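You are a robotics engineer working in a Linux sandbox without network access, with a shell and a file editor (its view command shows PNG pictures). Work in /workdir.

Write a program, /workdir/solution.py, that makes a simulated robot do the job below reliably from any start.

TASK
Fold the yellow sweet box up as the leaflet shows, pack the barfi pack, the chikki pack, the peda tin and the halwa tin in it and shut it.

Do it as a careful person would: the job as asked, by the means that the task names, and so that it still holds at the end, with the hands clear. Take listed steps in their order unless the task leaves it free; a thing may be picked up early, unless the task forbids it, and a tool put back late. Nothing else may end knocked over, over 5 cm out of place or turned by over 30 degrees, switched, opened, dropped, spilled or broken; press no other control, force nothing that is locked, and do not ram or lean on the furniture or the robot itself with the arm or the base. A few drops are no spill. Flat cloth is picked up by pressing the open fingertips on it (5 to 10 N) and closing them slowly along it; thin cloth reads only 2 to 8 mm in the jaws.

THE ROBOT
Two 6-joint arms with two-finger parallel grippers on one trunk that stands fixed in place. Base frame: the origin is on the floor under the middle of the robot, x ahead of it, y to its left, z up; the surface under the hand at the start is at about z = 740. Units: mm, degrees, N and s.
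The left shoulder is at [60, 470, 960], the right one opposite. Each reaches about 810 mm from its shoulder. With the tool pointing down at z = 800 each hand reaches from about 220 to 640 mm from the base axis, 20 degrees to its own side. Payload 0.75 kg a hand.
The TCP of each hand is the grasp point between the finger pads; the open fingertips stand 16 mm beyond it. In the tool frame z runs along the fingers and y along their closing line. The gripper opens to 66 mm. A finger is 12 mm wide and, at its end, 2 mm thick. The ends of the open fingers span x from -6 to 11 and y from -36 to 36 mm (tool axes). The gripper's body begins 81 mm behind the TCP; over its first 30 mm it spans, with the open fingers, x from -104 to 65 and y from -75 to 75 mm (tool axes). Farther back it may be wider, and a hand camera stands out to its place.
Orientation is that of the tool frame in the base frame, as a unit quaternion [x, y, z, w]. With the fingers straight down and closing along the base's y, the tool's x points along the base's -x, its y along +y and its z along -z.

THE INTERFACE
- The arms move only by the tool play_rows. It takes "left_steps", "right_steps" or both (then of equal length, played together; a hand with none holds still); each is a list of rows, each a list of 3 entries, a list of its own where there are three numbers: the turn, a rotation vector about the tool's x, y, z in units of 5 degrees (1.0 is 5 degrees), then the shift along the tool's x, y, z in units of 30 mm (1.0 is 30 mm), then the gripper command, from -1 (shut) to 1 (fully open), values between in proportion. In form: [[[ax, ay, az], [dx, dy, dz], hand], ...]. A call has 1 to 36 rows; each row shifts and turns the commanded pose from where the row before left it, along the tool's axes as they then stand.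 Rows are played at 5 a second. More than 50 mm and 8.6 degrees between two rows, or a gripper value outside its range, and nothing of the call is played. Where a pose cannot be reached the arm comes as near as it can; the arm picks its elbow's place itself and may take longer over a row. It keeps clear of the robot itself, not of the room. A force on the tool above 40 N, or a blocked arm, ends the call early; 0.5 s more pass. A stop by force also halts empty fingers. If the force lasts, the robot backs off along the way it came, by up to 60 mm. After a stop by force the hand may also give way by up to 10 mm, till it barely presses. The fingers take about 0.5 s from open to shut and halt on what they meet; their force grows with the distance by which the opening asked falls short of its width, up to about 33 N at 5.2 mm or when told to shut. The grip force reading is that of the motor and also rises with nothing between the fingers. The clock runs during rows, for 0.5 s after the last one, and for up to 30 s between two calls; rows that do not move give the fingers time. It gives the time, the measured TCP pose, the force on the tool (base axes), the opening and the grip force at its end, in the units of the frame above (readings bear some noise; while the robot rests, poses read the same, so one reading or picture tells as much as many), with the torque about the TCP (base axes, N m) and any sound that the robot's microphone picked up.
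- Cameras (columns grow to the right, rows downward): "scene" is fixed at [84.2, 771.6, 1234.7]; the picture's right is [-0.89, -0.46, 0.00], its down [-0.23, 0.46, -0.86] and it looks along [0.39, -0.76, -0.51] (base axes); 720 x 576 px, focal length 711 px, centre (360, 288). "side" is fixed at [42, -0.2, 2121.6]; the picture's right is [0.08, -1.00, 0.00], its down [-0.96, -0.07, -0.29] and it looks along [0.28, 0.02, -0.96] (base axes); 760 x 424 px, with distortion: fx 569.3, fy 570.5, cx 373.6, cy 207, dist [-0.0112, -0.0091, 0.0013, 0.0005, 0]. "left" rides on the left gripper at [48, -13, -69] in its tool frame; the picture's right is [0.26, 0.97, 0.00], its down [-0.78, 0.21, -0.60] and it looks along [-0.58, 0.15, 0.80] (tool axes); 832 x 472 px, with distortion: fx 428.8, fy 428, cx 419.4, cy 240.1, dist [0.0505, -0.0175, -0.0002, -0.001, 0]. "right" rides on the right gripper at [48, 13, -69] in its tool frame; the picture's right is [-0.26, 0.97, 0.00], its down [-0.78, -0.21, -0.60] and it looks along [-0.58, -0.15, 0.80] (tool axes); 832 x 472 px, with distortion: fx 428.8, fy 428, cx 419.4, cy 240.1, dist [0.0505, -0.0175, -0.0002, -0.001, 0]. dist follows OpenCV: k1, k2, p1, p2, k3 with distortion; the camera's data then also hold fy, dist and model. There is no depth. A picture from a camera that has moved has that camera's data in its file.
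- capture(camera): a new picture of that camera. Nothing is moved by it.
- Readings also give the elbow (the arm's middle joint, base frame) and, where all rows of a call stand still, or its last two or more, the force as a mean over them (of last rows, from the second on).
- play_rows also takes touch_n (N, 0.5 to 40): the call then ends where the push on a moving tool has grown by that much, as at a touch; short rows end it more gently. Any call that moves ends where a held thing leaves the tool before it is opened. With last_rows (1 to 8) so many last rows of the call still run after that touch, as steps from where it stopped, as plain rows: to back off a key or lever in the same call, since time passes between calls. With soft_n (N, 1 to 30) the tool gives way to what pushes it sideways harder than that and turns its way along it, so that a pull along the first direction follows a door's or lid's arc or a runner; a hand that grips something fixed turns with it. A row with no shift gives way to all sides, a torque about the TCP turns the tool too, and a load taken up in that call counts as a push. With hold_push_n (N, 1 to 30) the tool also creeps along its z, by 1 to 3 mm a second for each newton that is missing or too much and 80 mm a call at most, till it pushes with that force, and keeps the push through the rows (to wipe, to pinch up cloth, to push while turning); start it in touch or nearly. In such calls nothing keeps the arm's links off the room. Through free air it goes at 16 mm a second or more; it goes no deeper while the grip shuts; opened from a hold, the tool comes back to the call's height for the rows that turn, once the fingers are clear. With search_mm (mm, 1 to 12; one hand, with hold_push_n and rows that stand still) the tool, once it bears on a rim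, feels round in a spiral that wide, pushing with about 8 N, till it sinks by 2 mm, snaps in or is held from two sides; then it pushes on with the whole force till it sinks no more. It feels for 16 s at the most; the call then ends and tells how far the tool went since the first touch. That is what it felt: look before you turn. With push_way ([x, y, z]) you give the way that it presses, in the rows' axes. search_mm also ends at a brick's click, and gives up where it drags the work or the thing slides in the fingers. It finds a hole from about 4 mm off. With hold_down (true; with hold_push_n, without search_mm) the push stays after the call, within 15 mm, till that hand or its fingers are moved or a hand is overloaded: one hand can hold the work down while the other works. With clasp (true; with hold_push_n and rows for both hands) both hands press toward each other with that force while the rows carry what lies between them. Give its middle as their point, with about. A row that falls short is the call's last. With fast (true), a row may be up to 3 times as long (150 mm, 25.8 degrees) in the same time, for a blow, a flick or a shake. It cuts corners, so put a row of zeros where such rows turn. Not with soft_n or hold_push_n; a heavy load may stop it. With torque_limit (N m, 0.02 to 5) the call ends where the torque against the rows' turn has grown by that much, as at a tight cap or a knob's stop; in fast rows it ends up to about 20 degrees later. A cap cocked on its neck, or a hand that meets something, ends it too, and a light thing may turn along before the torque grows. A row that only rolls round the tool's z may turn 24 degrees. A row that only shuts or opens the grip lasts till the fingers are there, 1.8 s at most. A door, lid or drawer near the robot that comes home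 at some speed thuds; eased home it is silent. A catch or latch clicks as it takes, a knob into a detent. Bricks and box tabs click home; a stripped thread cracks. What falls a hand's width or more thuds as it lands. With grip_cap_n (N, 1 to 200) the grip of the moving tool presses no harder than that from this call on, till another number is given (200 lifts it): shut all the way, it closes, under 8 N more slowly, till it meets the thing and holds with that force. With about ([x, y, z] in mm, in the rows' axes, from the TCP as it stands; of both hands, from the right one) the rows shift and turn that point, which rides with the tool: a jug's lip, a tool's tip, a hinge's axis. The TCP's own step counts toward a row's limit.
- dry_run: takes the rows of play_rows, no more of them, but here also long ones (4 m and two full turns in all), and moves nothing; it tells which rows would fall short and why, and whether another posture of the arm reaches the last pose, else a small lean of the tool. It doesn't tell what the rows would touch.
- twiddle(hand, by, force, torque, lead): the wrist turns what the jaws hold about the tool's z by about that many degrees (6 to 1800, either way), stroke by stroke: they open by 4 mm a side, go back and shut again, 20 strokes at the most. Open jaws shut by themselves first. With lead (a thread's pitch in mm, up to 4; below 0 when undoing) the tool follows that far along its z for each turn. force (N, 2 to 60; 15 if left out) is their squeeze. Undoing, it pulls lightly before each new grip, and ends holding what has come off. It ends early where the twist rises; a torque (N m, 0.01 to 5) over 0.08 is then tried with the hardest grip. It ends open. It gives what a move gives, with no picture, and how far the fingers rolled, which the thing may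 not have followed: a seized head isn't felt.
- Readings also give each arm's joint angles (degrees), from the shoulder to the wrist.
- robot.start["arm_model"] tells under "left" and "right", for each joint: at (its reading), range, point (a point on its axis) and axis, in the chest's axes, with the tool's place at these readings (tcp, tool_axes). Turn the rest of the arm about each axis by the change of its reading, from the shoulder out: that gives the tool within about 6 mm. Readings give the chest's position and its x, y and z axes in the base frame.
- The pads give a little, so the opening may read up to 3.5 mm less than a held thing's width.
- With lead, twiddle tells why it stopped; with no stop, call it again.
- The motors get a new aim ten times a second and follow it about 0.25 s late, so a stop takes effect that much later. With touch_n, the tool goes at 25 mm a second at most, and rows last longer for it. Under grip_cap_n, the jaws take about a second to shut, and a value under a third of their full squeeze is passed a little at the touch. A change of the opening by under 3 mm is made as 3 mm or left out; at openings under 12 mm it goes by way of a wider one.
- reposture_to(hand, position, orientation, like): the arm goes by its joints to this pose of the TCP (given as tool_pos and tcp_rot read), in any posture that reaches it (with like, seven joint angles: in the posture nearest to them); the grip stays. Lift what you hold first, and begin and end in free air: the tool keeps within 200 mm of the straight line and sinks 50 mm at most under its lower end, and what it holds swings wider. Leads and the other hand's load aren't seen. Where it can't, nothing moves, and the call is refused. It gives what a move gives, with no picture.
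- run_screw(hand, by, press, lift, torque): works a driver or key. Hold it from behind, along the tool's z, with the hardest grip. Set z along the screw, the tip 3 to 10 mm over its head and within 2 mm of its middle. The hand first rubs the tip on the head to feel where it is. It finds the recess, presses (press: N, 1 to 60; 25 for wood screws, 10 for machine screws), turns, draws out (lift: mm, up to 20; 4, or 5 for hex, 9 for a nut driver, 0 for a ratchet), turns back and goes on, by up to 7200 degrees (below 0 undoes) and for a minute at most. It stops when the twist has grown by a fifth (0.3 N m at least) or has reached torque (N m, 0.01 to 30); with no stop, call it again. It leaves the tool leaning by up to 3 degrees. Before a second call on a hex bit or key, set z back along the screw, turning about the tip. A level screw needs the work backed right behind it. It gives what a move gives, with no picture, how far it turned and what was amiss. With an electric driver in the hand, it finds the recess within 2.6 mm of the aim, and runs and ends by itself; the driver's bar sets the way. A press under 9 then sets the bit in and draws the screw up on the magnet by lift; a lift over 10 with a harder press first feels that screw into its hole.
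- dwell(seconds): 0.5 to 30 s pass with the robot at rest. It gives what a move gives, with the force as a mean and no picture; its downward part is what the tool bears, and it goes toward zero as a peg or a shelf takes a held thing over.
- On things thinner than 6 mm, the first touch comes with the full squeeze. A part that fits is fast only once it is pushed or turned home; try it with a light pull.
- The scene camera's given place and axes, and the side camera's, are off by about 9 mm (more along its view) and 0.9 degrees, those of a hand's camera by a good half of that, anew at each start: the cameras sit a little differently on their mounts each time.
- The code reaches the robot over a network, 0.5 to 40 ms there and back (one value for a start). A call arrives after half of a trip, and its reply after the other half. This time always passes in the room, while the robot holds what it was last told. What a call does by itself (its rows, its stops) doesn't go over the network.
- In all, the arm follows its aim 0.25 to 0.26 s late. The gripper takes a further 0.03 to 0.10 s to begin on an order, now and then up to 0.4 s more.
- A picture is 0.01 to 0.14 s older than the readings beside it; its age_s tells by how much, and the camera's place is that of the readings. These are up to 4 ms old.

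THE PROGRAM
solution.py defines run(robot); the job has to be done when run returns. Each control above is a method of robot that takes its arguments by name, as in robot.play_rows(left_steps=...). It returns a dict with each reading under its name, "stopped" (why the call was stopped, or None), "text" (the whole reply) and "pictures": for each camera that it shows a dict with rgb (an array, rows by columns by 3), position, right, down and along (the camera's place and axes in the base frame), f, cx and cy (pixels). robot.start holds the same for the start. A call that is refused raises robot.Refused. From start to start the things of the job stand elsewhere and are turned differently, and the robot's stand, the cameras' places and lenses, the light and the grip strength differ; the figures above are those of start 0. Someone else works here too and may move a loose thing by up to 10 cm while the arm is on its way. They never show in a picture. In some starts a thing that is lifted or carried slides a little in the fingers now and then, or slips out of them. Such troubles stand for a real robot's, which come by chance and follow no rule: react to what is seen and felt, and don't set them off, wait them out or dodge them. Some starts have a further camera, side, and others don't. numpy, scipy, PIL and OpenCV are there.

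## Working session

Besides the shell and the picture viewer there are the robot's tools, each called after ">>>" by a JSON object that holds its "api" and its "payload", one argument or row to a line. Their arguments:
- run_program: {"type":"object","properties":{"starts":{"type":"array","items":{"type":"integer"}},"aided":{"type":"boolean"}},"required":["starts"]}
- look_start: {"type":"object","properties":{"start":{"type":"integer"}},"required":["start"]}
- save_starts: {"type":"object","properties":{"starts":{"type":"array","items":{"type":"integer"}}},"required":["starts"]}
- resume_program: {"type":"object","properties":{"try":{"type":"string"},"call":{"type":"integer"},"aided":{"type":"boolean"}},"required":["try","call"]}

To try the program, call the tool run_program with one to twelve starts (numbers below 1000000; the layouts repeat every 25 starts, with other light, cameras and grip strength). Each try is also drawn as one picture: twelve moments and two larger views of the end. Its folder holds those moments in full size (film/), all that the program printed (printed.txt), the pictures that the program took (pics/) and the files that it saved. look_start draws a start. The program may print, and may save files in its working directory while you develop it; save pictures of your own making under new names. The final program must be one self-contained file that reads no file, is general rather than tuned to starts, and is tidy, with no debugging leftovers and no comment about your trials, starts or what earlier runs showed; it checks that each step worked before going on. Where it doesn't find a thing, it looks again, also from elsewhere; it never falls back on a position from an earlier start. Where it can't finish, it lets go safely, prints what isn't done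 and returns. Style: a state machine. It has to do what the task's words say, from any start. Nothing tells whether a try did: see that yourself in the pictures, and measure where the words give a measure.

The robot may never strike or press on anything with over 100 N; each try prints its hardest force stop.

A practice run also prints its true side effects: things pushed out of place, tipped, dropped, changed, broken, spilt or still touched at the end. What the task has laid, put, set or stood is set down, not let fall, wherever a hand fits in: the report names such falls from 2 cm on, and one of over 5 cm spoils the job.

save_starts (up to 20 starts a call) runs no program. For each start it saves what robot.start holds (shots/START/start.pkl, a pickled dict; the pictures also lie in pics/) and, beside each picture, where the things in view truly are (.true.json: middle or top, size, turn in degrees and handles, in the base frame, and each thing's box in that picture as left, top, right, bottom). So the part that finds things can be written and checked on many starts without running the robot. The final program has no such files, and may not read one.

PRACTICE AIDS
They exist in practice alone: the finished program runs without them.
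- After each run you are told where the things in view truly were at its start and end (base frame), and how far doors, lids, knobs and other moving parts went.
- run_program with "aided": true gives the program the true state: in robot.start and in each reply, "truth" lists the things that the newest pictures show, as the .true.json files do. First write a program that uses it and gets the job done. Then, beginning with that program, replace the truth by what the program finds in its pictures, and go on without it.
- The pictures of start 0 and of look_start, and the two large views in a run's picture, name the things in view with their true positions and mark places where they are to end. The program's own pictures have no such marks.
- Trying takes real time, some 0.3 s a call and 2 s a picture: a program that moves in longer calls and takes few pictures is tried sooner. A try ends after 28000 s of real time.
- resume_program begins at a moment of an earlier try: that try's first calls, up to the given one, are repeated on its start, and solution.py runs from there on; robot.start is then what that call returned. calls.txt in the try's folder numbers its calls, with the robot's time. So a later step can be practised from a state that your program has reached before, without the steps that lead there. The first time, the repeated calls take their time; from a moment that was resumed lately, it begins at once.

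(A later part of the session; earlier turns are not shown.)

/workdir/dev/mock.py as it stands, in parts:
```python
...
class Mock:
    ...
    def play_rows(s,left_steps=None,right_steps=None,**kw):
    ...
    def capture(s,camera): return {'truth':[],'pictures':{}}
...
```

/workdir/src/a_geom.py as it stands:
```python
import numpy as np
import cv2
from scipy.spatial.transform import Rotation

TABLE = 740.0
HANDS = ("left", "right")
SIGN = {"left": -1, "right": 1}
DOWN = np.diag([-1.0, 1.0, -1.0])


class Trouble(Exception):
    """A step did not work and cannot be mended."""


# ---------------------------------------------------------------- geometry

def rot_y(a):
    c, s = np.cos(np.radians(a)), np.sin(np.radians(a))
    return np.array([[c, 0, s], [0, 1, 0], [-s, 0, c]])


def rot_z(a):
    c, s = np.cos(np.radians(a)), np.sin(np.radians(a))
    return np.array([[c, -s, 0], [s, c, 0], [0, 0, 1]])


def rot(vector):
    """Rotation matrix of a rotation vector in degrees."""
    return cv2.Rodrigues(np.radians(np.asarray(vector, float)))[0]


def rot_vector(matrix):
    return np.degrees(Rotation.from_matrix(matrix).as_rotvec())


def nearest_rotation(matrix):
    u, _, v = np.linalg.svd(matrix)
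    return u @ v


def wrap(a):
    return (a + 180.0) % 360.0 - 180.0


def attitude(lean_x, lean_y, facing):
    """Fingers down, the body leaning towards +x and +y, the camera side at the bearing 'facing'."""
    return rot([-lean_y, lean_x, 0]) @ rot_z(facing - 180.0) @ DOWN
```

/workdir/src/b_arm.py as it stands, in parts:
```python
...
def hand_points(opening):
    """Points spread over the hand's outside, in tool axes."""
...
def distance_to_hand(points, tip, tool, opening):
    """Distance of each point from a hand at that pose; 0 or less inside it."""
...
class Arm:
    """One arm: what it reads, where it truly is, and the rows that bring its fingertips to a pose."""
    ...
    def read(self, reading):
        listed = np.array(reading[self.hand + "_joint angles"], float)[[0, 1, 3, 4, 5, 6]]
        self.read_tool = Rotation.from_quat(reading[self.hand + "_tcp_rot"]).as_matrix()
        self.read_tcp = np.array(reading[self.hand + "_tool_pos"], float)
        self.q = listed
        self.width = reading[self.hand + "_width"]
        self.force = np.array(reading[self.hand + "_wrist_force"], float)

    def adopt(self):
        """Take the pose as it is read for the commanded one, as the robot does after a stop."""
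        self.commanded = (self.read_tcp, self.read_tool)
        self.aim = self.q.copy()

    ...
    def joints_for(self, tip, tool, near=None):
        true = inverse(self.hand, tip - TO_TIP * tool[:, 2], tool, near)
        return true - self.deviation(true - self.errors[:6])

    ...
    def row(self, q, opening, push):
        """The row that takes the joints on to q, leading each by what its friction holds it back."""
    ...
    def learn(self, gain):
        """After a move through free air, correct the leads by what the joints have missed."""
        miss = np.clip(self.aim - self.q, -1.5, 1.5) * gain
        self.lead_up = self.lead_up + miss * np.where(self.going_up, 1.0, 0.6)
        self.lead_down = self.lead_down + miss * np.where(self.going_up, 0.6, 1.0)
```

View /workdir/v/a.png

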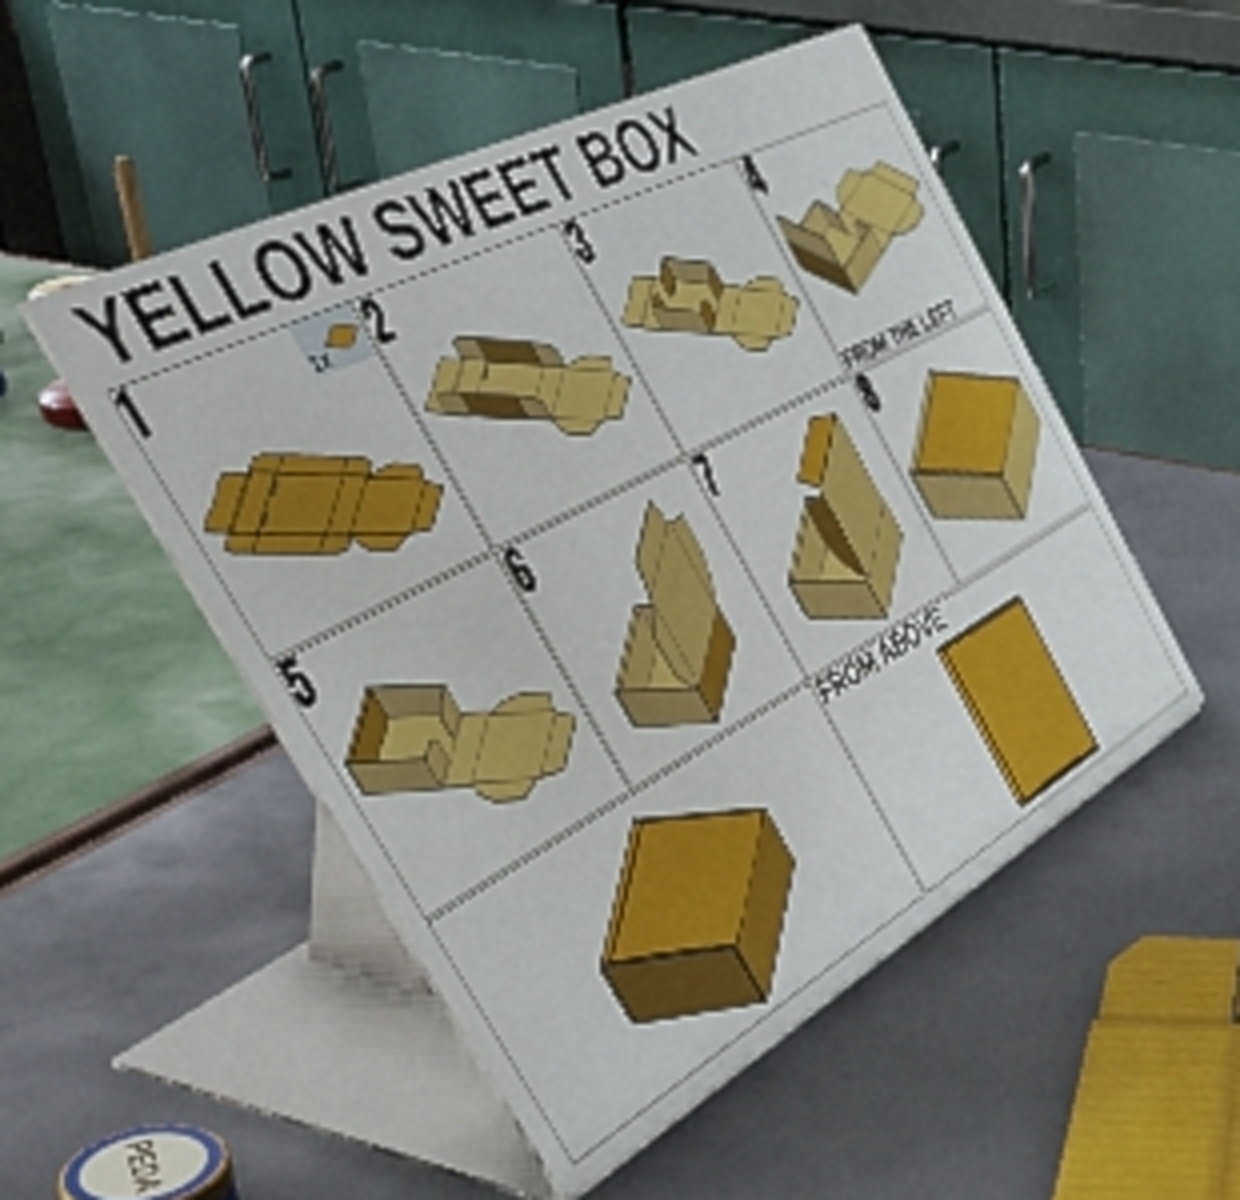

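```bash
cd /workdir && cat > src/c_rig.py <<'EOF'


class Spot:
    """Where a hand is to be: the point between its fingertips, its axes, its opening and its push (N)."""

    def __init__(self, tip, tool, opening, push=(0.0, 0.0, 0.0)):
        self.tip, self.tool, self.opening = np.asarray(tip, float), tool, float(opening)
        self.push = np.asarray(push, float)

    def but(self, shift=(0, 0, 0), opening=None, push=None):
        return Spot(self.tip + shift, self.tool, self.opening if opening is None else opening,
                    self.push if push is None else push)

    def towards(self, other, part):
        turn = rot_vector(self.tool.T @ other.tool)
        return Spot(self.tip + (other.tip - self.tip) * part, self.tool @ rot(turn * part),
                    self.opening + (other.opening - self.opening) * part, self.push + (other.push - self.push) * part)

    def rows_to(self, other, step):
        turn = np.linalg.norm(rot_vector(self.tool.T @ other.tool))
        return int(max(np.linalg.norm(other.tip - self.tip) / step, turn / 5, np.linalg.norm(other.push - self.push) / 8,
                       abs(other.opening - self.opening) / 25)) + 1

    def points(self):
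        return self.tip + hand_points(self.opening) @ self.tool.T

    def distance(self, points):
        return distance_to_hand(points, self.tip, self.tool, self.opening).min()


class Rig:
    """Both arms: moves them through spots and keeps their readings."""

    def __init__(self, robot):
        self.robot = robot
        self.reply = robot.start
        self.arms = {hand: Arm(hand, robot.start) for hand in HANDS}

    def aimed(self, hand):
        arm = self.arms[hand]
        return Spot(*arm.tip(arm.aim), arm.opening, arm.push)

    def actual(self, hand):
        arm = self.arms[hand]
        return Spot(*arm.tip(), arm.width)

    def line_steps(self, paths, step):
        """Joint angles, opening and push, row by row, for hands that pass through their spots in time together."""
        spots = {hand: [self.aimed(hand)] + list(path) for hand, path in paths.items()}
        steps = {hand: [] for hand in paths}
        for k in range(max(len(path) for path in paths.values())):
            legs = {hand: (path[min(k, len(path) - 1)], path[min(k + 1, len(path) - 1)]) for hand, path in spots.items()}
            count = max(start.rows_to(end, step) for start, end in legs.values())
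            for hand, (start, end) in legs.items():
                arm = self.arms[hand]
                for i in range(1, count + 1):
                    spot = start.towards(end, i / count)
                    q = arm.joints_for(spot.tip, spot.tool, steps[hand][-1][0] if steps[hand] else arm.aim)
                    steps[hand].append((q, spot.opening, spot.push))
        return steps

    def joint_steps(self, hand, spot):
        arm = self.arms[hand]
        change = arm.joints_for(spot.tip, spot.tool) - arm.aim
        count = int(max(np.linalg.norm(spot.tip - self.aimed(hand).tip) / 30, np.abs(change[3:]).sum() / 7,
                        np.abs(change[:3]).sum() / 4)) + 1
        return [(arm.aim + change * i / count, spot.opening, spot.push) for i in range(1, count + 1)]

    def play(self, steps, free=False, **options):
        """Play the steps; False if the robot stopped them."""
        count = max(len(path) for path in steps.values()) + 1
        for first in range(0, count, 36):
            rows = {hand + "_steps": [self.arms[hand].row(*path[min(i, len(path) - 1)])
                                      for i in range(first, min(count, first + 36))] for hand, path in steps.items()}
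            self.note(self.robot.play_rows(**rows, **options))
            if self.reply["stopped"]:
                for hand in steps:
                    self.arms[hand].adopt()
                return False
        if free:
            for hand in steps:
                self.arms[hand].learn(0.5)
        return True

    def move(self, paths, step=20.0, free=False, **options):
        return self.play(self.line_steps(paths, step), free, **options)

    def note(self, reply):
        self.reply = reply
        for arm in self.arms.values():
            arm.read(reply)


class Frame:
    """The box's frame on the table: x across it away from the robot, y towards the lid, z up."""

    def __init__(self, x, y, yaw, lid_side):
        self.origin = np.array([x, y, TABLE])
        self.yaw, self.lid_side = yaw, lid_side
        self.axes = rot_z(yaw) @ np.diag([1.0, lid_side, 1.0])

    def place(self, points):
        return self.origin + np.asarray(points, float) @ self.axes.T

    def local(self, points):
        return (points - self.origin) @ self.axes

    def tool(self, lean_x, lean_y, facing):
        return rot_z(self.yaw) @ attitude(lean_x, lean_y * self.lid_side, facing * self.lid_side)

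    def spot(self, point, pose, opening=0.0, push=(0, 0, 0), finger=None):
        """The hand with its fingertips' middle at the point, or the fingertip that lies towards 'finger'."""
        tool = self.tool(*pose)
        tip = self.place(point)
        if finger is not None:
            tip = tip - np.sign(tool[:, 1] @ self.axes @ finger) * opening / 2 * tool[:, 1]
        return Spot(tip, tool, opening, self.axes @ push)
EOF
sed -i 's/        self.commanded = (self.read_tcp, self.read_tool)\n//' src/b_arm.py
cat > dev/x2.py <<'EOF'


import pickle, sys, os
np.set_printoptions(precision=1, suppress=True, linewidth=200)
CAL4={'left':[-1.05,-0.74,0.38,3.42,-1.08,-1.04,8.62,5.92,-3.16,-0.62,-0.27,-0.02,0.05,0.14,-0.31,-0.44],'right':[0.06,1.54,-1.31,-1.58,0.94,-3.14,4.66,3.91,-8.03,0.04,-0.38,-0.09,-0.07,0.14,-0.44,0.05]}
L,R='left','right'
def margin(q):
    return min((q[2]-28)*1.0,(q[4]-10)*1.5,(170-abs(q[5]))*1.5,(168-abs(q[3])),(120-q[4])*1.5)
class D(Rig):
    def __init__(s,robot):
        Rig.__init__(s,robot); s.T={}; s.n=0; s.note(robot.start); s.n=0
        for h in HANDS: s.arms[h].errors=np.array(CAL4[h])
        if 'RESUME' in globals():
            st=pickle.load(open(RESUME,'rb'))
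            for h in HANDS: s.arms[h].__dict__.update(st[0][h])
            s.T=dict(st[1],**s.T)
        s.frame()
    def save(s,name):
        pickle.dump(({h:a.__dict__ for h,a in s.arms.items()},s.T),open(name+'.pkl','wb')); print('saved',name,'after call',s.n)
    def note(s,r):
        Rig.note(s,r); s.n+=1
        for t in r.get('truth',[]): s.T[t['name'].replace('yellow sweet box','').strip() or 'box']=t
        if r.get('stopped'): print('   STOP',r['stopped'])
        extra=[l for l in r.get('text','').split('\n') if l and not l.startswith(('left_','right_','time_s','chest','truth','left joints','right joints'))]
        if extra and s.n>1: print('   >>',[e[:150] for e in extra])
    def frame(s):
        b=s.T['box']; s.f=Frame(b['centre'][0],b['centre'][1],b['yaw'],1); return s.f
    def S(s,*a,**k): return s.f.spot(*a,**k)
    def play(s,steps,free=False,**o):
        d=zmin=mg=1e9
        for i in range(max(len(p) for p in steps.values())):
            T={}
            for h,a in s.arms.items():
                q,op,_=steps[h][min(i,len(steps[h])-1)] if h in steps else (a.aim,a.opening,0)
                T[h]=Spot(*a.tip(q),op); mg=min(mg,margin(q))
            for h,g in (HANDS,HANDS[::-1]):
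                X=T[h].points(); d=min(d,T[g].distance(X)); zmin=min(zmin,X[48:,2].min()-TABLE)
        if d<8 or zmin<10 or mg<0: print('  !call %d hands %.0f table %.0f margin %.0f'%(s.n+1,d,zmin,mg))
        return Rig.play(s,steps,free,**o)
    def go(s,h,*spots,tag=None,**k):
        s.move({h:spots},**k)
        if tag: s.rep(tag,h)
    def jgo(s,h,spot,**k): s.play({h:s.joint_steps(h,spot)},True)
    def up(s,h,z=110):
        a=s.aimed(h); s.move({h:[a.but(push=(0,0,0)),a.but((0,0,max(0,TABLE+z-a.tip[2])),push=(0,0,0))]})
    def rep(s,tag,*hands):
        t=' '.join('%s err %s F %s w%.0f'%(h[0],(s.actual(h).tip-s.aimed(h).tip)@s.f.axes,(s.arms[h].force@s.f.axes).round().astype(int),s.arms[h].width) for h in hands)
        print(s.n,tag,t,s.state())
    def state(s):
        b=s.T['box']; ab=lambda n:''.join(w[0] for w in n.split())+('id' if n=='lid' else '')
        return f"box {s.f.local(np.array(b['centre'])).round().astype(int)} y{b['yaw']:.0f} t{b['tilt']} "+' '.join(f"{ab(n)}={t['now']:.0f}" for n,t in s.T.items() if 'now' in t and abs(t['now'])>1.5)
    def shot(s,*cams):
        for c in cams:
            r=s.robot.capture(camera=c); s.n+=1
            for t in r.get('truth',[]): s.T[t['name'].replace('yellow sweet box','').strip() or 'box']=t
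    def best(s,h,pts,others,op=0,leans=range(-40,41,8),facings=range(0,360,15),obst=None):
        a=s.arms[h]; HP=hand_points(op); res=[]
        O=[o.points() for o in others]+([s.f.place(obst)] if obst is not None else [])
        O=np.vstack(O) if O else None
        for lx in leans:
          for ly in leans:
            if np.hypot(lx,ly)>46: continue
            for f in facings:
                sc=25
                for x in pts:
                    sp=s.S(x,(lx,ly,f),op); sc=min(sc,margin(a.joints_for(sp.tip,sp.tool)),((sp.tip+HP[48:]@sp.tool.T)[:,2].min()-TABLE)-10)
                if sc<0: continue
                if O is not None: sc=min(sc,sp.distance(O))
                res.append((sc-0.05*np.hypot(lx,ly)-0.01*np.abs(a.joints_for(sp.tip,sp.tool)-a.aim).sum(),lx,ly,f))
        res.sort(reverse=True); print('best',h,np.array(res[0])); return res[0][1:]
    def drag(s,x,y,yaw):
        G={'left':((0,130),(0,15,90)),'right':((0,-60),(0,-15,270))}
        W=lambda h,z,p=0:s.S((*G[h][0],z),G[h][1],0,(0,0,-p))
        s.play({h:s.joint_steps(h,W(h,60)) for h in HANDS},True)
        s.move({h:[W(h,12)] for h in HANDS},free=True)
        s.move({h:[W(h,3),W(h,3,8)] for h in HANDS},5)
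        s.f=Frame(x,y,yaw,1)
        s.move({h:[W(h,3,8)] for h in HANDS},8)
        s.move({h:[W(h,3),W(h,15),W(h,70)] for h in HANDS},15)
        if 'MOCK' not in globals(): s.frame()
    def hold(s,h,xy,pose,force=20,op=0,z0=80):
        s.jgo(h,s.S((*xy,z0),pose,op)); s.go(h,s.S((*xy,12),pose,op),free=True)
        s.go(h,s.S((*xy,3),pose,op),s.S((*xy,3),pose,op,(0,0,-force)),step=5)
EOF
cat > dev/e6.py <<'EOF'
def side(m,sx,hand,other,pose,hxy,hpose=None,test=False):
    out=np.array([sx,0,0.]); up=np.array([0,0,1.]); Y=10
    def A(a,r,lean,op=66,N=0,T=0,dz=0,inner=False):
        c,s=np.cos(np.radians(a)),np.sin(np.radians(a)); u=c*out+s*up; n=-s*out+c*up
        return m.S(81.6*out+[0,Y,1.5+dz]+r*u+(1.5 if inner else -1.5)*n,(sx*lean,*pose),op,-N*u+T*n,finger=-out if inner else out)
    H=hpose or m.best(other,[(*hxy,3)],[A(0,51,8),A(50,51,8),A(75,51,4),A(115,40,0,40)])
    m.jgo(hand,A(0,57,8,dz=60)); m.hold(other,hxy,H); m.shot('scene')
    m.go(hand,A(0,57,8,dz=12),free=True)
    m.go(hand,A(0,57,8,dz=-1),A(0,57,8,T=-5,dz=-1),step=5,tag='table')
    hs=m.aimed(other); N=12
    def both(*spots,tag): 
        m.move({hand:spots,other:[hs.but(push=hs.push-[*s.push[:2],0]) for s in spots]},6); m.rep(tag,hand)
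    both(A(0,51,8,N=N,T=-5,dz=-1),tag='edge')
    both(A(2,51,8,N=N,T=1),A(15,51,8,N=N,T=4),tag='15')
    both(A(30,51,8,N=N,T=4),A(45,51,8,N=N,T=4),tag='45')
    both(A(60,51,8,N=N,T=4),A(75,51,8,N=N,T=4),tag='75')
    both(A(65,51,8,N=4),A(55,62,8),tag='off')
    both(A(35,60,4),A(30,42,4),A(50,40,2,T=2),A(70,40,0,T=4),A(90,40,0,50,T=4),tag='90')
    both(A(55,42,0,50),tag=' rest')
    for a in (112,125,140) if test else (112,):
        both(A(85,40,0,50,T=4),A(100,40,0,50,T=4),A(a,40,0,50,T=4),tag=str(a))
        both(A(a-20,42,0,50),A(a-40,42,0,50),tag=' rest')
    if test:
      for a in (90,70,50):
        both(A(a,32,0,50,T=-4,inner=True),tag='back %d'%a)
        both(A(a+38,35,0,50,inner=True),tag=' rest')
      both(A(90,40,0,50,T=4),tag='90'); both(A(55,42,0,50),tag=' rest')
def run(robot):
    m=D(robot)
    m.drag(345,-60,-2)
    side(m,1,R,L,(-25,270),(-10,15),test=True)
EOF
cat > dev/mk.sh <<'EOF'
#!/bin/sh
cd /workdir && cat src/a_geom.py src/b_arm.py src/c_rig.py dev/x2.py $(for f in $1; do echo dev/$f.py; done) > solution.py && python3 dev/mock.py ${2:-4} | grep -E '!|ROW|best'
exit 0
EOF
dev/mk.sh e6
```

```text
best left [  9.6 -32.   16.  270. ]
  !call 7 hands 39 table 99 margin -2
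  !call 22 hands 7 table 30 margin 16
  !call 24 hands -1 table 30 margin 16
  !call 25 hands 2 table 30 margin 16
```

>>> {"api": "run_program", "payload": {
  "starts": [4],
  "aided": true
}}

```text
start 4: the program ran to its end; ended at 73 s after 33 calls; force stops 0; side effects: sweet box is still touched; picture: runs/018_start4/film.png
truly, at the start (base frame, mm): yellow sweet box middle [381.0, -28.0, 741.0], turned 13.0 degrees; barfi pack middle [377.0, -422.0, 751.0], turned -134.0 degrees; yellow sweet box inside top [381.0, -26.0, 743.0], turned 13.0 degrees; chikki pack middle [495.0, -452.0, 750.0], turned -146.0 degrees; peda tin middle [536.0, 279.0, 751.0], turned -115.0 degrees; halwa tin middle [580.0, 379.0, 751.0], turned -88.0 degrees; yellow sweet box lid middle [338.0, 157.0, 741.0], turned to -0.0 degrees (shut 90.0, open 0.0); yellow sweet box back wall middle [359.0, 67.0, 741.0], turned to -0.0 degrees (shut 90.0, open 0.0); yellow sweet box left lid wing middle [243.0, 137.0, 741.0], turned to 0.0 degrees (shut 90.0, open 0.0); yellow sweet box left front ear middle [300.0, -147.0, 741.0], turned to -0.0 degrees (shut 90.0, open 0.0); yellow sweet box left back ear middle [255.0, 42.0, 741.0], turned to 0.0 degrees (shut 90.0, open 0.0); yellow sweet box lid flap middle [318.0, 242.0, 741.0], turned to 0.0 degrees (shut 90.0, open 0.0); yellow sweet box front wall middle [404.0, -122.0, 741.0], turned to -0.0 degrees (shut 90.0, open 0.0); yellow sweet box right lid wing middle [431.0, 182.0, 741.0], turned to 0.0 degrees (shut 90.0, open 0.0); yellow sweet box wall top middle [410.0, -150.0, 741.0], turned to -0.0 degrees (shut 90.0, open 0.0); yellow sweet box inner wall middle [417.0, -178.0, 741.0], turned to -0.0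 degrees (shut 90.0, open 0.0)
truly, at the end (base frame, mm): yellow sweet box middle [363.0, -50.0, 741.0], turned 2.0 degrees; barfi pack middle [377.0, -422.0, 751.0], turned -134.0 degrees; yellow sweet box inside top [363.0, -48.0, 743.0], turned 2.0 degrees; chikki pack middle [495.0, -452.0, 750.0], turned -146.0 degrees; peda tin middle [536.0, 279.0, 751.0], turned -115.0 degrees; halwa tin middle [580.0, 379.0, 751.0], turned -88.0 degrees; yellow sweet box right side middle [470.0, -47.0, 742.0], turned to 0.1 degrees (shut 90.0, open 0.0); yellow sweet box back wall middle [360.0, 47.0, 741.0], turned to 0.1 degrees (shut 90.0, open 0.0); yellow sweet box left side middle [256.0, -53.0, 742.0], turned to 0.1 degrees (shut 90.0, open 0.0); yellow sweet box right back ear middle [467.0, 50.0, 742.0], turned to 0.1 degrees (shut 90.0, open 0.0); yellow sweet box right front ear middle [473.0, -144.0, 742.0], turned to 0.0 degrees (shut 90.0, open 0.0); yellow sweet box front wall middle [366.0, -147.0, 742.0], turned to 0.3 degrees (shut 90.0, open 0.0); yellow sweet box left back ear middle [253.0, 44.0, 742.0], turned to 0.2 degrees (shut 90.0, open 0.0); yellow sweet box wall top middle [367.0, -176.0, 742.0], turned to 0.0 degrees (shut 90.0, open 0.0); yellow sweet box left front ear middle [259.0, -150.0, 742.0], turned to 0.0 degrees (shut 90.0, open 0.0); yellow sweet box lid middle [357.0, 139.0, 742.0], turned to -0.1 degrees (shut 90.0, open 0.0)
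truly, parts that move: yellow sweet box lid turns from 90 (shut) to 0 (open) degrees: -0 at the start, -0.1 to 0.1 on the way, -0.1 at the end; yellow sweet box back wall turns from 90 (shut) to 0 (open) degrees: -0 at the start, -0.1 to 0.1 on the way, 0.1 at the end; yellow sweet box left lid wing turns from 90 (shut) to 0 (open) degrees: 0 at the start, 0 to 0.2 on the way, 0.2 at the end; yellow sweet box left front ear turns from 90 (shut) to 0 (open) degrees: -0 at the start, -0 to -0 on the way, 0 at the end; yellow sweet box left back ear turns from 90 (shut) to 0 (open) degrees: 0 at the start, 0 to 0.2 on the way, 0.2 at the end; yellow sweet box lid flap turns from 90 (shut) to 0 (open) degrees: 0 at the start, 0 to 0 on the way, 0 at the end; yellow sweet box front wall turns from 90 (shut) to 0 (open) degrees: -0 at the start, -0 to 0.4 on the way, 0.3 at the end; yellow sweet box right lid wing turns from 90 (shut) to 0 (open) degrees: 0 at the start, 0 to 0.2 on the way, 0.2 at the end
best left [  9.6 -32.   16.  270. ]
  !call 6 hands 6 table 99 margin 24
12 table r err [3.  0.2 1. ] F [ 7  4 11] w65 box [-1  0  1] y5 t0 
13 edge r err [-0.7 -2.1  1.8] F [21  8  3] w66 box [0 3 1] y5 t0 
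14 15 r err [-3.  -5.4 -2.8] F [15  4 -4] w66 box [-3  2  1] y3 t0 rs=9
15 45 r err [-30.1   8.1 -20.3] F [11  9 -5] w66 box [-5  2  1] y2 t0 
16 75 r err [-19.8  -3.8 -25. ] F [10  8 -4] w66 box [-5  2  1] y2 t0 
17 off r err [ 0.  -0.3  2.1] F [-10  -7   1] w66 box [-5  2  1] y2 t0 
18 90 r err [-8.6  0.5 -5.7] F [ 9  7 -4] w50 box [-5  2  1] y2 t0 
19  rest r err [-1.  -0.6  1.6] F [-7 -5  2] w50 box [-5  2  1] y2 t0 
20 112 r err [-8.5 -0.2 -6. ] F [ 8  6 -4] w50 box [-5  2  1] y2 t0 
21  rest r err [-0.2 -0.5  2.7] F [-8 -5  2] w50 box [-5  2  1] y2 t0 
  !call 22 hands 7 table 30 margin 20
22 125 r err [-8.8 -1.6 -7. ] F [ 3  3 -5] w50 box [-5  2  1] y2 t0 
23  rest r err [-1.1  0.5  2.2] F [-8 -5  2] w50 box [-5  2  1] y2 t0 
  !call 24 hands -1 table 30 margin 20
24 140 r err [-7.1 -2.4 -8.3] F [ 8  7 -5] w50 box [-5  2  1] y2 t0 
  !call 25 hands 2 table 30 margin 20
25  rest r err [ 0.1 -0.8  3.4] F [-8 -4  3] w50 box [-5  2  1] y2 t0 
26 back 90 r err [ 8.4 -4.9  5.4] F [-9 -6  1] w50 box [-5  2  1] y2 t0 
27  rest r err [-0.1 -2.5 -2.6] F [ 8  6 -5] w50 box [-5  2  1] y2 t0 
28 back 70 r err [ 7.1 -5.1  1.5] F [-11  -6   2] w50 box [-5  2  1] y2 t0 
29  rest r err [-1.8 -1.1 -4.6] F [11  8 -4] w50 box [-5  2  1] y2 t0 
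30 back 50 r err [ 2.9 -5.7 -0.4] F [-11  -6   1] w50 box [-5  2  1] y2 t0 
31  rest r err [-1.2 -1.2 -3.6] F [12  7 -4] w50 box [-5  2  1] y2 t0 
32 90 r err [-9.7  1.5 -4.8] F [ 9  7 -4] w50 box [-5  2  1] y2 t0 
33  rest r err [-0.2 -1.3  2.9] F [-7 -6  2] w50 box [-5  2  1] y2 t0
```

```bash
cd /workdir && cat > dev/e7.py <<'EOF'
def lean_tool(m,out,lean,along,f):
    """lean about the hinge after the lean along it"""
    up=np.array([0,0,1.]); axis=m.f.axes@np.cross(up,out)*m.f.lid_side
    return rot(axis*lean)@m.f.tool(*along,f)
def pinch_lift(m,hand,hinge,out,Lf,along,f,F=24,G=12,tilt=2.3,top=45,gap=5):
    out=np.array(out,float); up=np.array([0,0,1.]); hinge=np.array(hinge,float)
    a=66-Lf-gap
    def S(phi,w,op,dz=0,F=0):
        tool=lean_tool(m,out,-phi,along,f); c,s=np.cos(np.radians(phi)),np.sin(np.radians(phi))
        p=hinge-a*out+(3+dz)*up+w/2*(c*out+s*up)
        return Spot(m.f.place(p),tool,op,(0,0,-F))
    m.jgo(hand,S(-tilt,66,66,60)); m.go(hand,S(-tilt,66,66,10),free=True); m.shot('scene')
    m.go(hand,S(-tilt,66,66,-1),S(-tilt,66,66,-1,F),step=5)
    def rep(t):
        s=m.actual(hand); y=m.f.axes.T@s.tool[:,1]; y*=np.sign(y@out); c=m.f.local(s.tip)
        m.rep('%s f1 %s f2 %s g%.0f'%(t,(c-y*s.opening/2)[[0 if out[0] else 1,2]],(c+y*s.opening/2)[[0 if out[0] else 1,2]],m.reply[hand+'_gripper_force']),hand)
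    rep('press')
    w=a+Lf
    m.go(hand,S(-tilt,w,w-8,-1,F),S(-tilt,w,w-8,-1,F),S(-tilt,w,w-8,-1,F),grip_cap_n=G); rep('grip')
    for phi in (6,14,22,32,top):
        w=a*np.cos(np.radians(phi))+np.sqrt(Lf**2-(a*np.sin(np.radians(phi)))**2)
        m.go(hand,S(phi,w,w-10,-1,F)); rep('phi%d'%phi)
    m.shot('scene',hand)
    m.go(hand,S(top,w,66,0,0),S(top,w,66,15,0),grip_cap_n=200); rep('off')
def run(robot):
    m=D(robot)
    m.drag(345,-60,-2)
    m.jgo(L,m.S((0,200,150),(0,0,180),0))
    pinch_lift(m,R,(81.6,0,0),(1,0,0),51,(0,-22),270)
    m.up(R)
    m.frame()
    pinch_lift(m,R,(-81.6,0,0),(-1,0,0),51,(0,-22),270,top=40)
EOF
dev/mk.sh e7
```

```text
  !call 15 hands 101 table 40 margin -2
```

>>> {"api": "run_program", "payload": {
  "starts": [4],
  "aided": true
}}

```text
start 4: the program ran to its end; ended at 59 s after 33 calls; force stops 0; side effects: none; picture: runs/019_start4/film.png
truly, at the start (base frame, mm): yellow sweet box middle [381.0, -28.0, 741.0], turned 13.0 degrees; barfi pack middle [377.0, -422.0, 751.0], turned -134.0 degrees; yellow sweet box inside top [381.0, -26.0, 743.0], turned 13.0 degrees; chikki pack middle [495.0, -452.0, 750.0], turned -146.0 degrees; peda tin middle [536.0, 279.0, 751.0], turned -115.0 degrees; halwa tin middle [580.0, 379.0, 751.0], turned -88.0 degrees; yellow sweet box lid middle [338.0, 157.0, 741.0], turned to -0.0 degrees (shut 90.0, open 0.0); yellow sweet box back wall middle [359.0, 67.0, 741.0], turned to -0.0 degrees (shut 90.0, open 0.0); yellow sweet box left lid wing middle [243.0, 137.0, 741.0], turned to 0.0 degrees (shut 90.0, open 0.0); yellow sweet box left front ear middle [300.0, -147.0, 741.0], turned to -0.0 degrees (shut 90.0, open 0.0); yellow sweet box left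 back ear middle [255.0, 42.0, 741.0], turned to 0.0 degrees (shut 90.0, open 0.0); yellow sweet box lid flap middle [318.0, 242.0, 741.0], turned to 0.0 degrees (shut 90.0, open 0.0); yellow sweet box front wall middle [404.0, -122.0, 741.0], turned to -0.0 degrees (shut 90.0, open 0.0); yellow sweet box right lid wing middle [431.0, 182.0, 741.0], turned to 0.0 degrees (shut 90.0, open 0.0); yellow sweet box wall top middle [410.0, -150.0, 741.0], turned to -0.0 degrees (shut 90.0, open 0.0); yellow sweet box inner wall middle [417.0, -178.0, 741.0], turned to -0.0 degrees (shut 90.0, open 0.0)
truly, at the end (base frame, mm): yellow sweet box middle [369.0, -53.0, 741.0], turned 2.0 degrees; barfi pack middle [377.0, -422.0, 751.0], turned -134.0 degrees; yellow sweet box inside top [369.0, -52.0, 743.0], turned 2.0 degrees; chikki pack middle [495.0, -452.0, 750.0], turned -146.0 degrees; peda tin middle [536.0, 279.0, 751.0], turned -115.0 degrees; halwa tin middle [580.0, 379.0, 751.0], turned -88.0 degrees; yellow sweet box left side middle [263.0, -56.0, 748.0], turned to 15.6 degrees (shut 90.0, open 0.0); yellow sweet box left front ear middle [266.0, -154.0, 748.0], turned to 0.0 degrees (shut 90.0, open 0.0); yellow sweet box left back ear middle [260.0, 40.0, 748.0], turned to 0.0 degrees (shut 90.0, open 0.0); yellow sweet box front wall middle [372.0, -151.0, 742.0], turned to 0.1 degrees (shut 90.0, open 0.0); yellow sweet box back wall middle [366.0, 44.0, 741.0], turned to -0.0 degrees (shut 90.0, open 0.0); yellow sweet box wall top middle [372.0, -180.0, 742.0], turned to 0.0 degrees (shut 90.0, open 0.0); yellow sweet box lid middle [363.0, 136.0, 742.0], turned to 0.0 degrees (shut 90.0, open 0.0); yellow sweet box inner wall middle [373.0, -208.0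, 742.0], turned to 0.0 degrees (shut 90.0, open 0.0); yellow sweet box lid flap middle [361.0, 223.0, 742.0], turned to 0.0 degrees (shut 90.0, open 0.0); yellow sweet box left lid wing middle [267.0, 136.0, 742.0], turned to 0.2 degrees (shut 90.0, open 0.0)
truly, parts that move: yellow sweet box lid turns from 90 (shut) to 0 (open) degrees: -0 at the start, -0.1 to 0.1 on the way, 0 at the end; yellow sweet box back wall turns from 90 (shut) to 0 (open) degrees: -0 at the start, -0.1 to 0.1 on the way, -0 at the end; yellow sweet box left lid wing turns from 90 (shut) to 0 (open) degrees: 0 at the start, 0 to 0.2 on the way, 0.2 at the end; yellow sweet box left front ear turns from 90 (shut) to 0 (open) degrees: -0 at the start, -0 to -0 on the way, 0 at the end; yellow sweet box left back ear turns from 90 (shut) to 0 (open) degrees: 0 at the start, 0 to 0 on the way, 0 at the end; yellow sweet box lid flap turns from 90 (shut) to 0 (open) degrees: 0 at the start, 0 to 0 on the way, 0 at the end; yellow sweet box front wall turns from 90 (shut) to 0 (open) degrees: -0 at the start, -0 to 0.2 on the way, 0.1 at the end; yellow sweet box right lid wing turns from 90 (shut) to 0 (open) degrees: 0 at the start, 0 to 0.2 on the way, 0.2 at the end
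10 press f1 [71.3  2.1] f2 [137.3  -0.3] g0 r err [-0.3  0.2  0.2] F [-3 -1 30] w66 box [0 0 1] y4 t0 
11 grip f1 [72.   2.1] f2 [132.5  -0.1] g10 r err [ 0.2 -0.   0.2] F [10  8 23] w60 box [ 1 -1  1] y4 t0 
12 phi6 f1 [71.7  2.4] f2 [131.4   8.6] g11 r err [-0.4 -0.3  0.3] F [12  9 21] w60 box [ 0 -1  1] y4 t0 rs=10
13 phi14 f1 [70.4  2.7] f2 [128.   16.6] g12 r err [-1.8 -1.2  0.3] F [10  9 20] w59 box [-1 -1  1] y4 t0 rs=19
14 phi22 f1 [73.1  3.1] f2 [123.5  22.8] g8 r err [-1.2 -2.8 -0.3] F [11  9 18] w54 box [-2 -2  1] y3 t0 rs=27
  !call 15 hands 101 table 40 margin -6
15 phi32 f1 [74.7  2.7] f2 [114.9  26.7] g0 r err [-1.9 -3.9 -3. ] F [ 5  8 16] w47 box [-3 -3  1] y3 t0 rs=9
  !call 16 hands 105 table 23 margin -5
16 phi45 f1 [72.2  4.2] f2 [104.3  34.5] g0 r err [-3.7 -2.4 -3.1] F [ 5  3 23] w44 box [-4 -4  1] y3 t0 rs=9
19 off f1 [67.7 14.9] f2 [114.7  61.1] g0 r err [-0.8 -2.2 -0.4] F [ 4  5 -8] w66 box [-5 -4  1] y3 t0 rs=9
   >> ["right hand out of reach, approached as far as the arm can: row 5 (row 5: the arm would meet the robot's body; short by 6.0 mm and 1.0 degrees)"]
24 press f1 [-71.9   3.3] f2 [-137.3    0.2] g0 r err [-0.1 -1.3  1.1] F [-1 -2 18] w66 box [0 0 1] y3 t0 rs=9
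25 grip f1 [-72.    3.9] f2 [-131.9    0.9] g12 r err [ 0.1 -0.9  1.6] F [-6 -7 16] w60 box [0 0 1] y3 t0 rs=9
26 phi6 f1 [-75.    3.7] f2 [-130.4    8.5] g10 r err [-0.8 -0.7  0.9] F [-6 -7 14] w56 box [1 0 1] y2 t0 ls=9 rs=9
27 phi14 f1 [-75.9   3.5] f2 [-128.3   15.4] g7 r err [-1.1 -0.7  0.1] F [-7 -7 13] w54 box [1 1 1] y2 t0 ls=18 rs=9
28 phi22 f1 [-75.2   3.4] f2 [-125.3   21.8] g6 r err [-0.8 -0.9 -0.7] F [-8 -8 16] w53 box [1 1 1] y2 t0 ls=26 rs=9
29 phi32 f1 [-74.    3.9] f2 [-119.7   29.9] g5 r err [-0.2 -0.4 -0.8] F [-8 -7 15] w53 box [2 1 1] y2 t0 ls=36 rs=9
   STOP stopped in row 3 (right hand): the held thing left the tool; the commanded pose is now the measured one
   >> ['stopped in row 3 (right hand): the held thing left the tool; the commanded pose is now the measured one']
30 phi40 f1 [-75.3   3.4] f2 [-112.6   32.4] g0 r err [0. 0. 0.] F [1 1 3] w47 box [5 2 1] y2 t0 ls=16 rs=9
33 off f1 [-66.9  14.7] f2 [-117.4   57.1] g0 r err [ 1.8 -1.5 -0.8] F [ 6  6 -5] w66 box [7 3 1] y2 t0 ls=16 rs=9
```

```bash
cd /workdir && cut -c1-260 runs/019_start4/calls.txt | sed -n 17,27p
```

```text
17 35.1 s capture
18 35.1 s capture
19 36.8 s play_rows
20 38.6 s play_rows
21 45.3 s play_rows
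22 46.6 s play_rows
23 46.7 s capture
24 48.3 s play_rows
25 49.6 s play_rows
26 51.3 s play_rows
27 52.4 s play_rows
```

View /workdir/runs/019_start4/film.png

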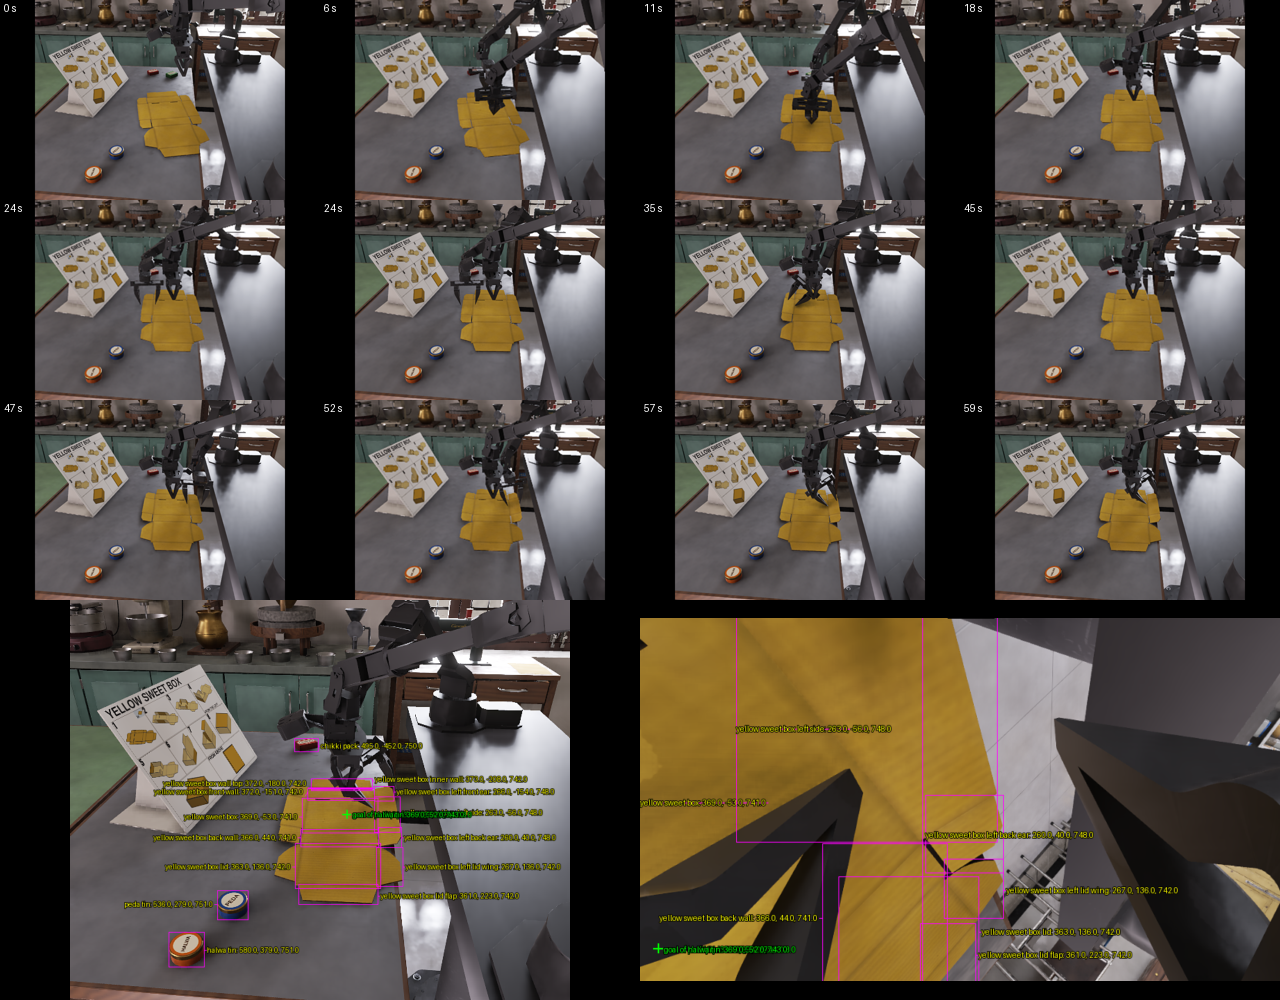

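```bash
cd /workdir && cat > dev/e7.py <<'EOF'
def lean_tool(m,out,lean,along,f):
    """lean about the hinge after the lean along it"""
    up=np.array([0,0,1.]); axis=m.f.axes@np.cross(up,out)*m.f.lid_side
    return rot(axis*lean)@m.f.tool(*along,f)
def pinch_lift(m,hand,hinge,out,Lf,along,f,F=24,G=14,tilt=2.3,top=42,gap=5,last=28,a=None,look=True):
    out=np.array(out,float); up=np.array([0,0,1.]); hinge=np.array(hinge,float)
    a=a or 66-Lf-gap; w0=a+Lf+gap
    def S(phi,w,op,dz=0,F=0):
        tool=lean_tool(m,out,-phi,along,f); c,s=np.cos(np.radians(phi)),np.sin(np.radians(phi))
        p=hinge-a*out+(3+dz)*up+w/2*(c*out+s*up)
        return Spot(m.f.place(p),tool,op,(0,0,-F))
    m.jgo(hand,S(-tilt,w0,w0,70)); m.go(hand,S(-tilt,w0,w0,10),free=True)
    if look: m.shot('scene')
    m.go(hand,S(-tilt,w0,w0,-1),S(-tilt,w0,w0,-1,F),step=5)
    def rep(t):
        s=m.actual(hand); y=m.f.axes.T@s.tool[:,1]; y*=np.sign(y@out); c=m.f.local(s.tip)
        m.rep('%s f1 %s f2 %s g%.0f'%(t,(c-y*s.opening/2)[[0 if out[0] else 1,2]],(c+y*s.opening/2)[[0 if out[0] else 1,2]],m.reply[hand+'_gripper_force']),hand)
    rep('press')
    w=a+Lf
    m.go(hand,S(-tilt,w,w-18,-1,F),S(-tilt,w,w-18,-1,F),grip_cap_n=G); rep('grip')
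    W=lambda phi:a*np.cos(np.radians(phi))+np.sqrt(Lf**2-(a*np.sin(np.radians(phi)))**2)
    m.go(hand,*[S(phi,W(phi),w-18,-1,F) for phi in np.linspace(6,top,5)]); rep('top')
    m.go(hand,S(top,66,66,-1,12)); rep('open')
    m.go(hand,*[S(phi,66,66,-1,12) for phi in np.linspace(top,0,4)[1:]],S(0,66,66,-1,F)); rep('back')
    for phi,w in ((0,a+Lf*.75),(4,a+Lf*.55),(12,a+Lf*.35),(20,a+Lf*.1),(last,5)):
        m.go(hand,S(phi,w,w-3,-1,F*(1 if w>20 else .5)),grip_cap_n=20,step=4); rep('close')
    m.go(hand,S(last,5,0,-1,F/2),grip_cap_n=30); rep('shut')
    m.go(hand,S(last,40,40,-1,F/2),S(5,40,40,0,0),grip_cap_n=200); rep('rest')
    m.go(hand,S(0,40,40,70,0)); rep('off')
def run(robot):
    m=D(robot)
    m.drag(385,-70,-2)
    m.jgo(L,m.S((0,200,150),(0,0,180),0))
    pinch_lift(m,R,(81.6,0,0),(1,0,0),51,(0,-18),270)
    m.frame()
    pinch_lift(m,R,(-81.6,0,0),(-1,0,0),51,(0,-22),270,last=35)
    m.shot('scene')
EOF
dev/mk.sh e7
```

```text
(no output)
```

>>> {"api": "run_program", "payload": {
  "starts": [4],
  "aided": true
}}

```text
start 4: the program ran to its end; ended at 81 s after 39 calls; force stops 6, the hardest at 46 N; side effects: none; picture: runs/020_start4/film.png
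truly, at the start (base frame, mm): yellow sweet box middle [381.0, -28.0, 741.0], turned 13.0 degrees; barfi pack middle [377.0, -422.0, 751.0], turned -134.0 degrees; yellow sweet box inside top [381.0, -26.0, 743.0], turned 13.0 degrees; chikki pack middle [495.0, -452.0, 750.0], turned -146.0 degrees; peda tin middle [536.0, 279.0, 751.0], turned -115.0 degrees; halwa tin middle [580.0, 379.0, 751.0], turned -88.0 degrees; yellow sweet box lid middle [338.0, 157.0, 741.0], turned to -0.0 degrees (shut 90.0, open 0.0); yellow sweet box back wall middle [359.0, 67.0, 741.0], turned to -0.0 degrees (shut 90.0, open 0.0); yellow sweet box left lid wing middle [243.0, 137.0, 741.0], turned to 0.0 degrees (shut 90.0, open 0.0); yellow sweet box left front ear middle [300.0, -147.0, 741.0], turned to -0.0 degrees (shut 90.0, open 0.0); yellow sweet box left back ear middle [255.0, 42.0, 741.0], turned to 0.0 degrees (shut 90.0, open 0.0); yellow sweet box lid flap middle [318.0, 242.0, 741.0], turned to 0.0 degrees (shut 90.0, open 0.0); yellow sweet box front wall middle [404.0, -122.0, 741.0], turned to -0.0 degrees (shut 90.0, open 0.0); yellow sweet box right lid wing middle [431.0, 182.0, 741.0], turned to 0.0 degrees (shut 90.0, open 0.0); yellow sweet box wall top middle [410.0, -150.0, 741.0], turned to -0.0 degrees (shut 90.0, open 0.0); yellow sweet box inner wall middle [417.0, -178.0, 741.0], turned to -0.0 degrees (shut 90.0, open 0.0)
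truly, at the end (base frame, mm): yellow sweet box middle [392.0, -55.0, 741.0], turned 3.0 degrees; barfi pack middle [377.0, -422.0, 751.0], turned -134.0 degrees; yellow sweet box inside top [392.0, -54.0, 743.0], turned 3.0 degrees; chikki pack middle [495.0, -452.0, 750.0], turned -146.0 degrees; peda tin middle [536.0, 279.0, 751.0], turned -115.0 degrees; halwa tin middle [580.0, 379.0, 751.0], turned -88.0 degrees; yellow sweet box left side middle [286.0, -61.0, 748.0], turned to 13.8 degrees (shut 90.0, open 0.0); yellow sweet box left front ear middle [292.0, -159.0, 748.0], turned to 0.4 degrees (shut 90.0, open 0.0); yellow sweet box left back ear middle [280.0, 35.0, 748.0], turned to 0.6 degrees (shut 90.0, open 0.0); yellow sweet box front wall middle [398.0, -152.0, 742.0], turned to 0.8 degrees (shut 90.0, open 0.0); yellow sweet box lid middle [381.0, 134.0, 741.0], turned to -0.0 degrees (shut 90.0, open 0.0); yellow sweet box wall top middle [400.0, -181.0, 742.0], turned to -0.1 degrees (shut 90.0, open 0.0); yellow sweet box lid flap middle [376.0, 221.0, 742.0], turned to 0.7 degrees (shut 90.0, open 0.0); yellow sweet box back wall middle [386.0, 42.0, 741.0], turned to 0.0 degrees (shut 90.0, open 0.0); yellow sweet box left lid wing middle [285.0, 131.0, 742.0], turned to 1.4 degrees (shut 90.0, open 0.0); yellow sweet box inner wall middle [401.0, -210.0, 743.0], turned to -0.0 degrees (shut 90.0, open 0.0)
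truly, parts that move: yellow sweet box lid turns from 90 (shut) to 0 (open) degrees: -0 at the start, -0.2 to 0.5 on the way, -0 at the end; yellow sweet box back wall turns from 90 (shut) to 0 (open) degrees: -0 at the start, -0.1 to 1.6 on the way, 0 at the end; yellow sweet box left lid wing turns from 90 (shut) to 0 (open) degrees: 0 at the start, 0 to 1.4 on the way, 1.4 at the end; yellow sweet box left front ear turns from 90 (shut) to 0 (open) degrees: -0 at the start, -0 to 0.4 on the way, 0.4 at the end; yellow sweet box left back ear turns from 90 (shut) to 0 (open) degrees: 0 at the start, 0 to 0.6 on the way, 0.6 at the end; yellow sweet box lid flap turns from 90 (shut) to 0 (open) degrees: 0 at the start, 0 to 0.7 on the way, 0.7 at the end; yellow sweet box front wall turns from 90 (shut) to 0 (open) degrees: -0 at the start, -0 to 0.9 on the way, 0.8 at the end; yellow sweet box right lid wing turns from 90 (shut) to 0 (open) degrees: 0 at the start, 0 to 1.1 on the way, 1.1 at the end
ed its limit at 46 N (the readings are from after the stop); the commanded pose is now the m']
30 back f1 [-75.4   3.9] f2 [-141.4    3.6] g0 r err [0. 0. 0.] F [-2 -1  2] w66 box [5 5 1] y5 t0 ls=18 rs=17
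   >> ['stops so far: 3, the hardest at 46 N']
31 close f1 [-78.5   3.2] f2 [-125.3    2.9] g5 r err [-6.2 -2.2  1. ] F [-8 -8 33] w47 box [3 4 1] y4 t0 ls=18 rs=17
   STOP stopped in row 3 (right hand): the force on the tool passed its limit at 40 N (the readings are from after the stop); the commanded pose is now the measured one
   >> ['stops so far: 4, the hardest at 46 N', 'stopped in row 3 (right hand): the force on the tool passed its limit at 40 N (the readings are from after the stop); the commanded pose is now the me']
32 close f1 [-80.4   5. ] f2 [-123.     7.8] g10 r err [0. 0. 0.] F [-2 -2  5] w43 box [4 5 1] y4 t0 ls=25 rs=17
   STOP stopped in row 5 (right hand): the force on the tool passed its limit at 40 N (the readings are from after the stop); the commanded pose is now the measured one
   >> ['stops so far: 5, the hardest at 46 N', 'stopped in row 5 (right hand): the force on the tool passed its limit at 40 N (the readings are from after the stop); the commanded pose is now the me']
33 close f1 [-78.9   6.8] f2 [-120.4   12.8] g5 r err [0. 0. 0.] F [3 0 6] w42 box [9 7 1] y4 t0 ls=22 rs=17
   STOP stopped in row 6 (right hand): the force on the tool passed its limit at 40 N (the readings are from after the stop); the commanded pose is now the measured one
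   >> ['stops so far: 6, the hardest at 46 N', 'stopped in row 6 (right hand): the force on the tool passed its limit at 40 N (the readings are from after the stop); the commanded pose is now the me']
34 close f1 [-74.6   5.5] f2 [-118.6   18.1] g0 r err [0. 0. 0.] F [ 7  5 -1] w46 box [14  9  1] y3 t0 ls=16 rs=17
   >> ['stops so far: 6, the hardest at 46 N']
35 close f1 [-90.4   2.4] f2 [-90.4   2.4] g0 r err [-16.8  -4.4  -1.1] F [-13  -9  20] w0 box [ 3  4 11] y2 t7 bw=2 ls=7 rs=17
   >> ['stops so far: 6, the hardest at 46 N']
36 shut f1 [-90.4   2.4] f2 [-90.4   2.4] g0 r err [-16.8  -4.4  -1.1] F [-13  -9  20] w0 box [ 3  4 11] y2 t7 bw=2 ls=7 rs=17
   >> ['stops so far: 6, the hardest at 46 N']
37 rest f1 [-74.8   6. ] f2 [-114.4    9.5] g0 r err [-3.1 -0.5  3. ] F [ 5  5 -4] w40 box [17  9  1] y3 t0 ls=12 rs=17
   >> ['stops so far: 6, the hardest at 46 N']
38 off f1 [-74.5  76.1] f2 [-114.3   76.2] g0 r err [-2.8 -1.   3.1] F [ 4  5 -5] w40 box [17  9  1] y3 t0 ls=14 rs=17
```

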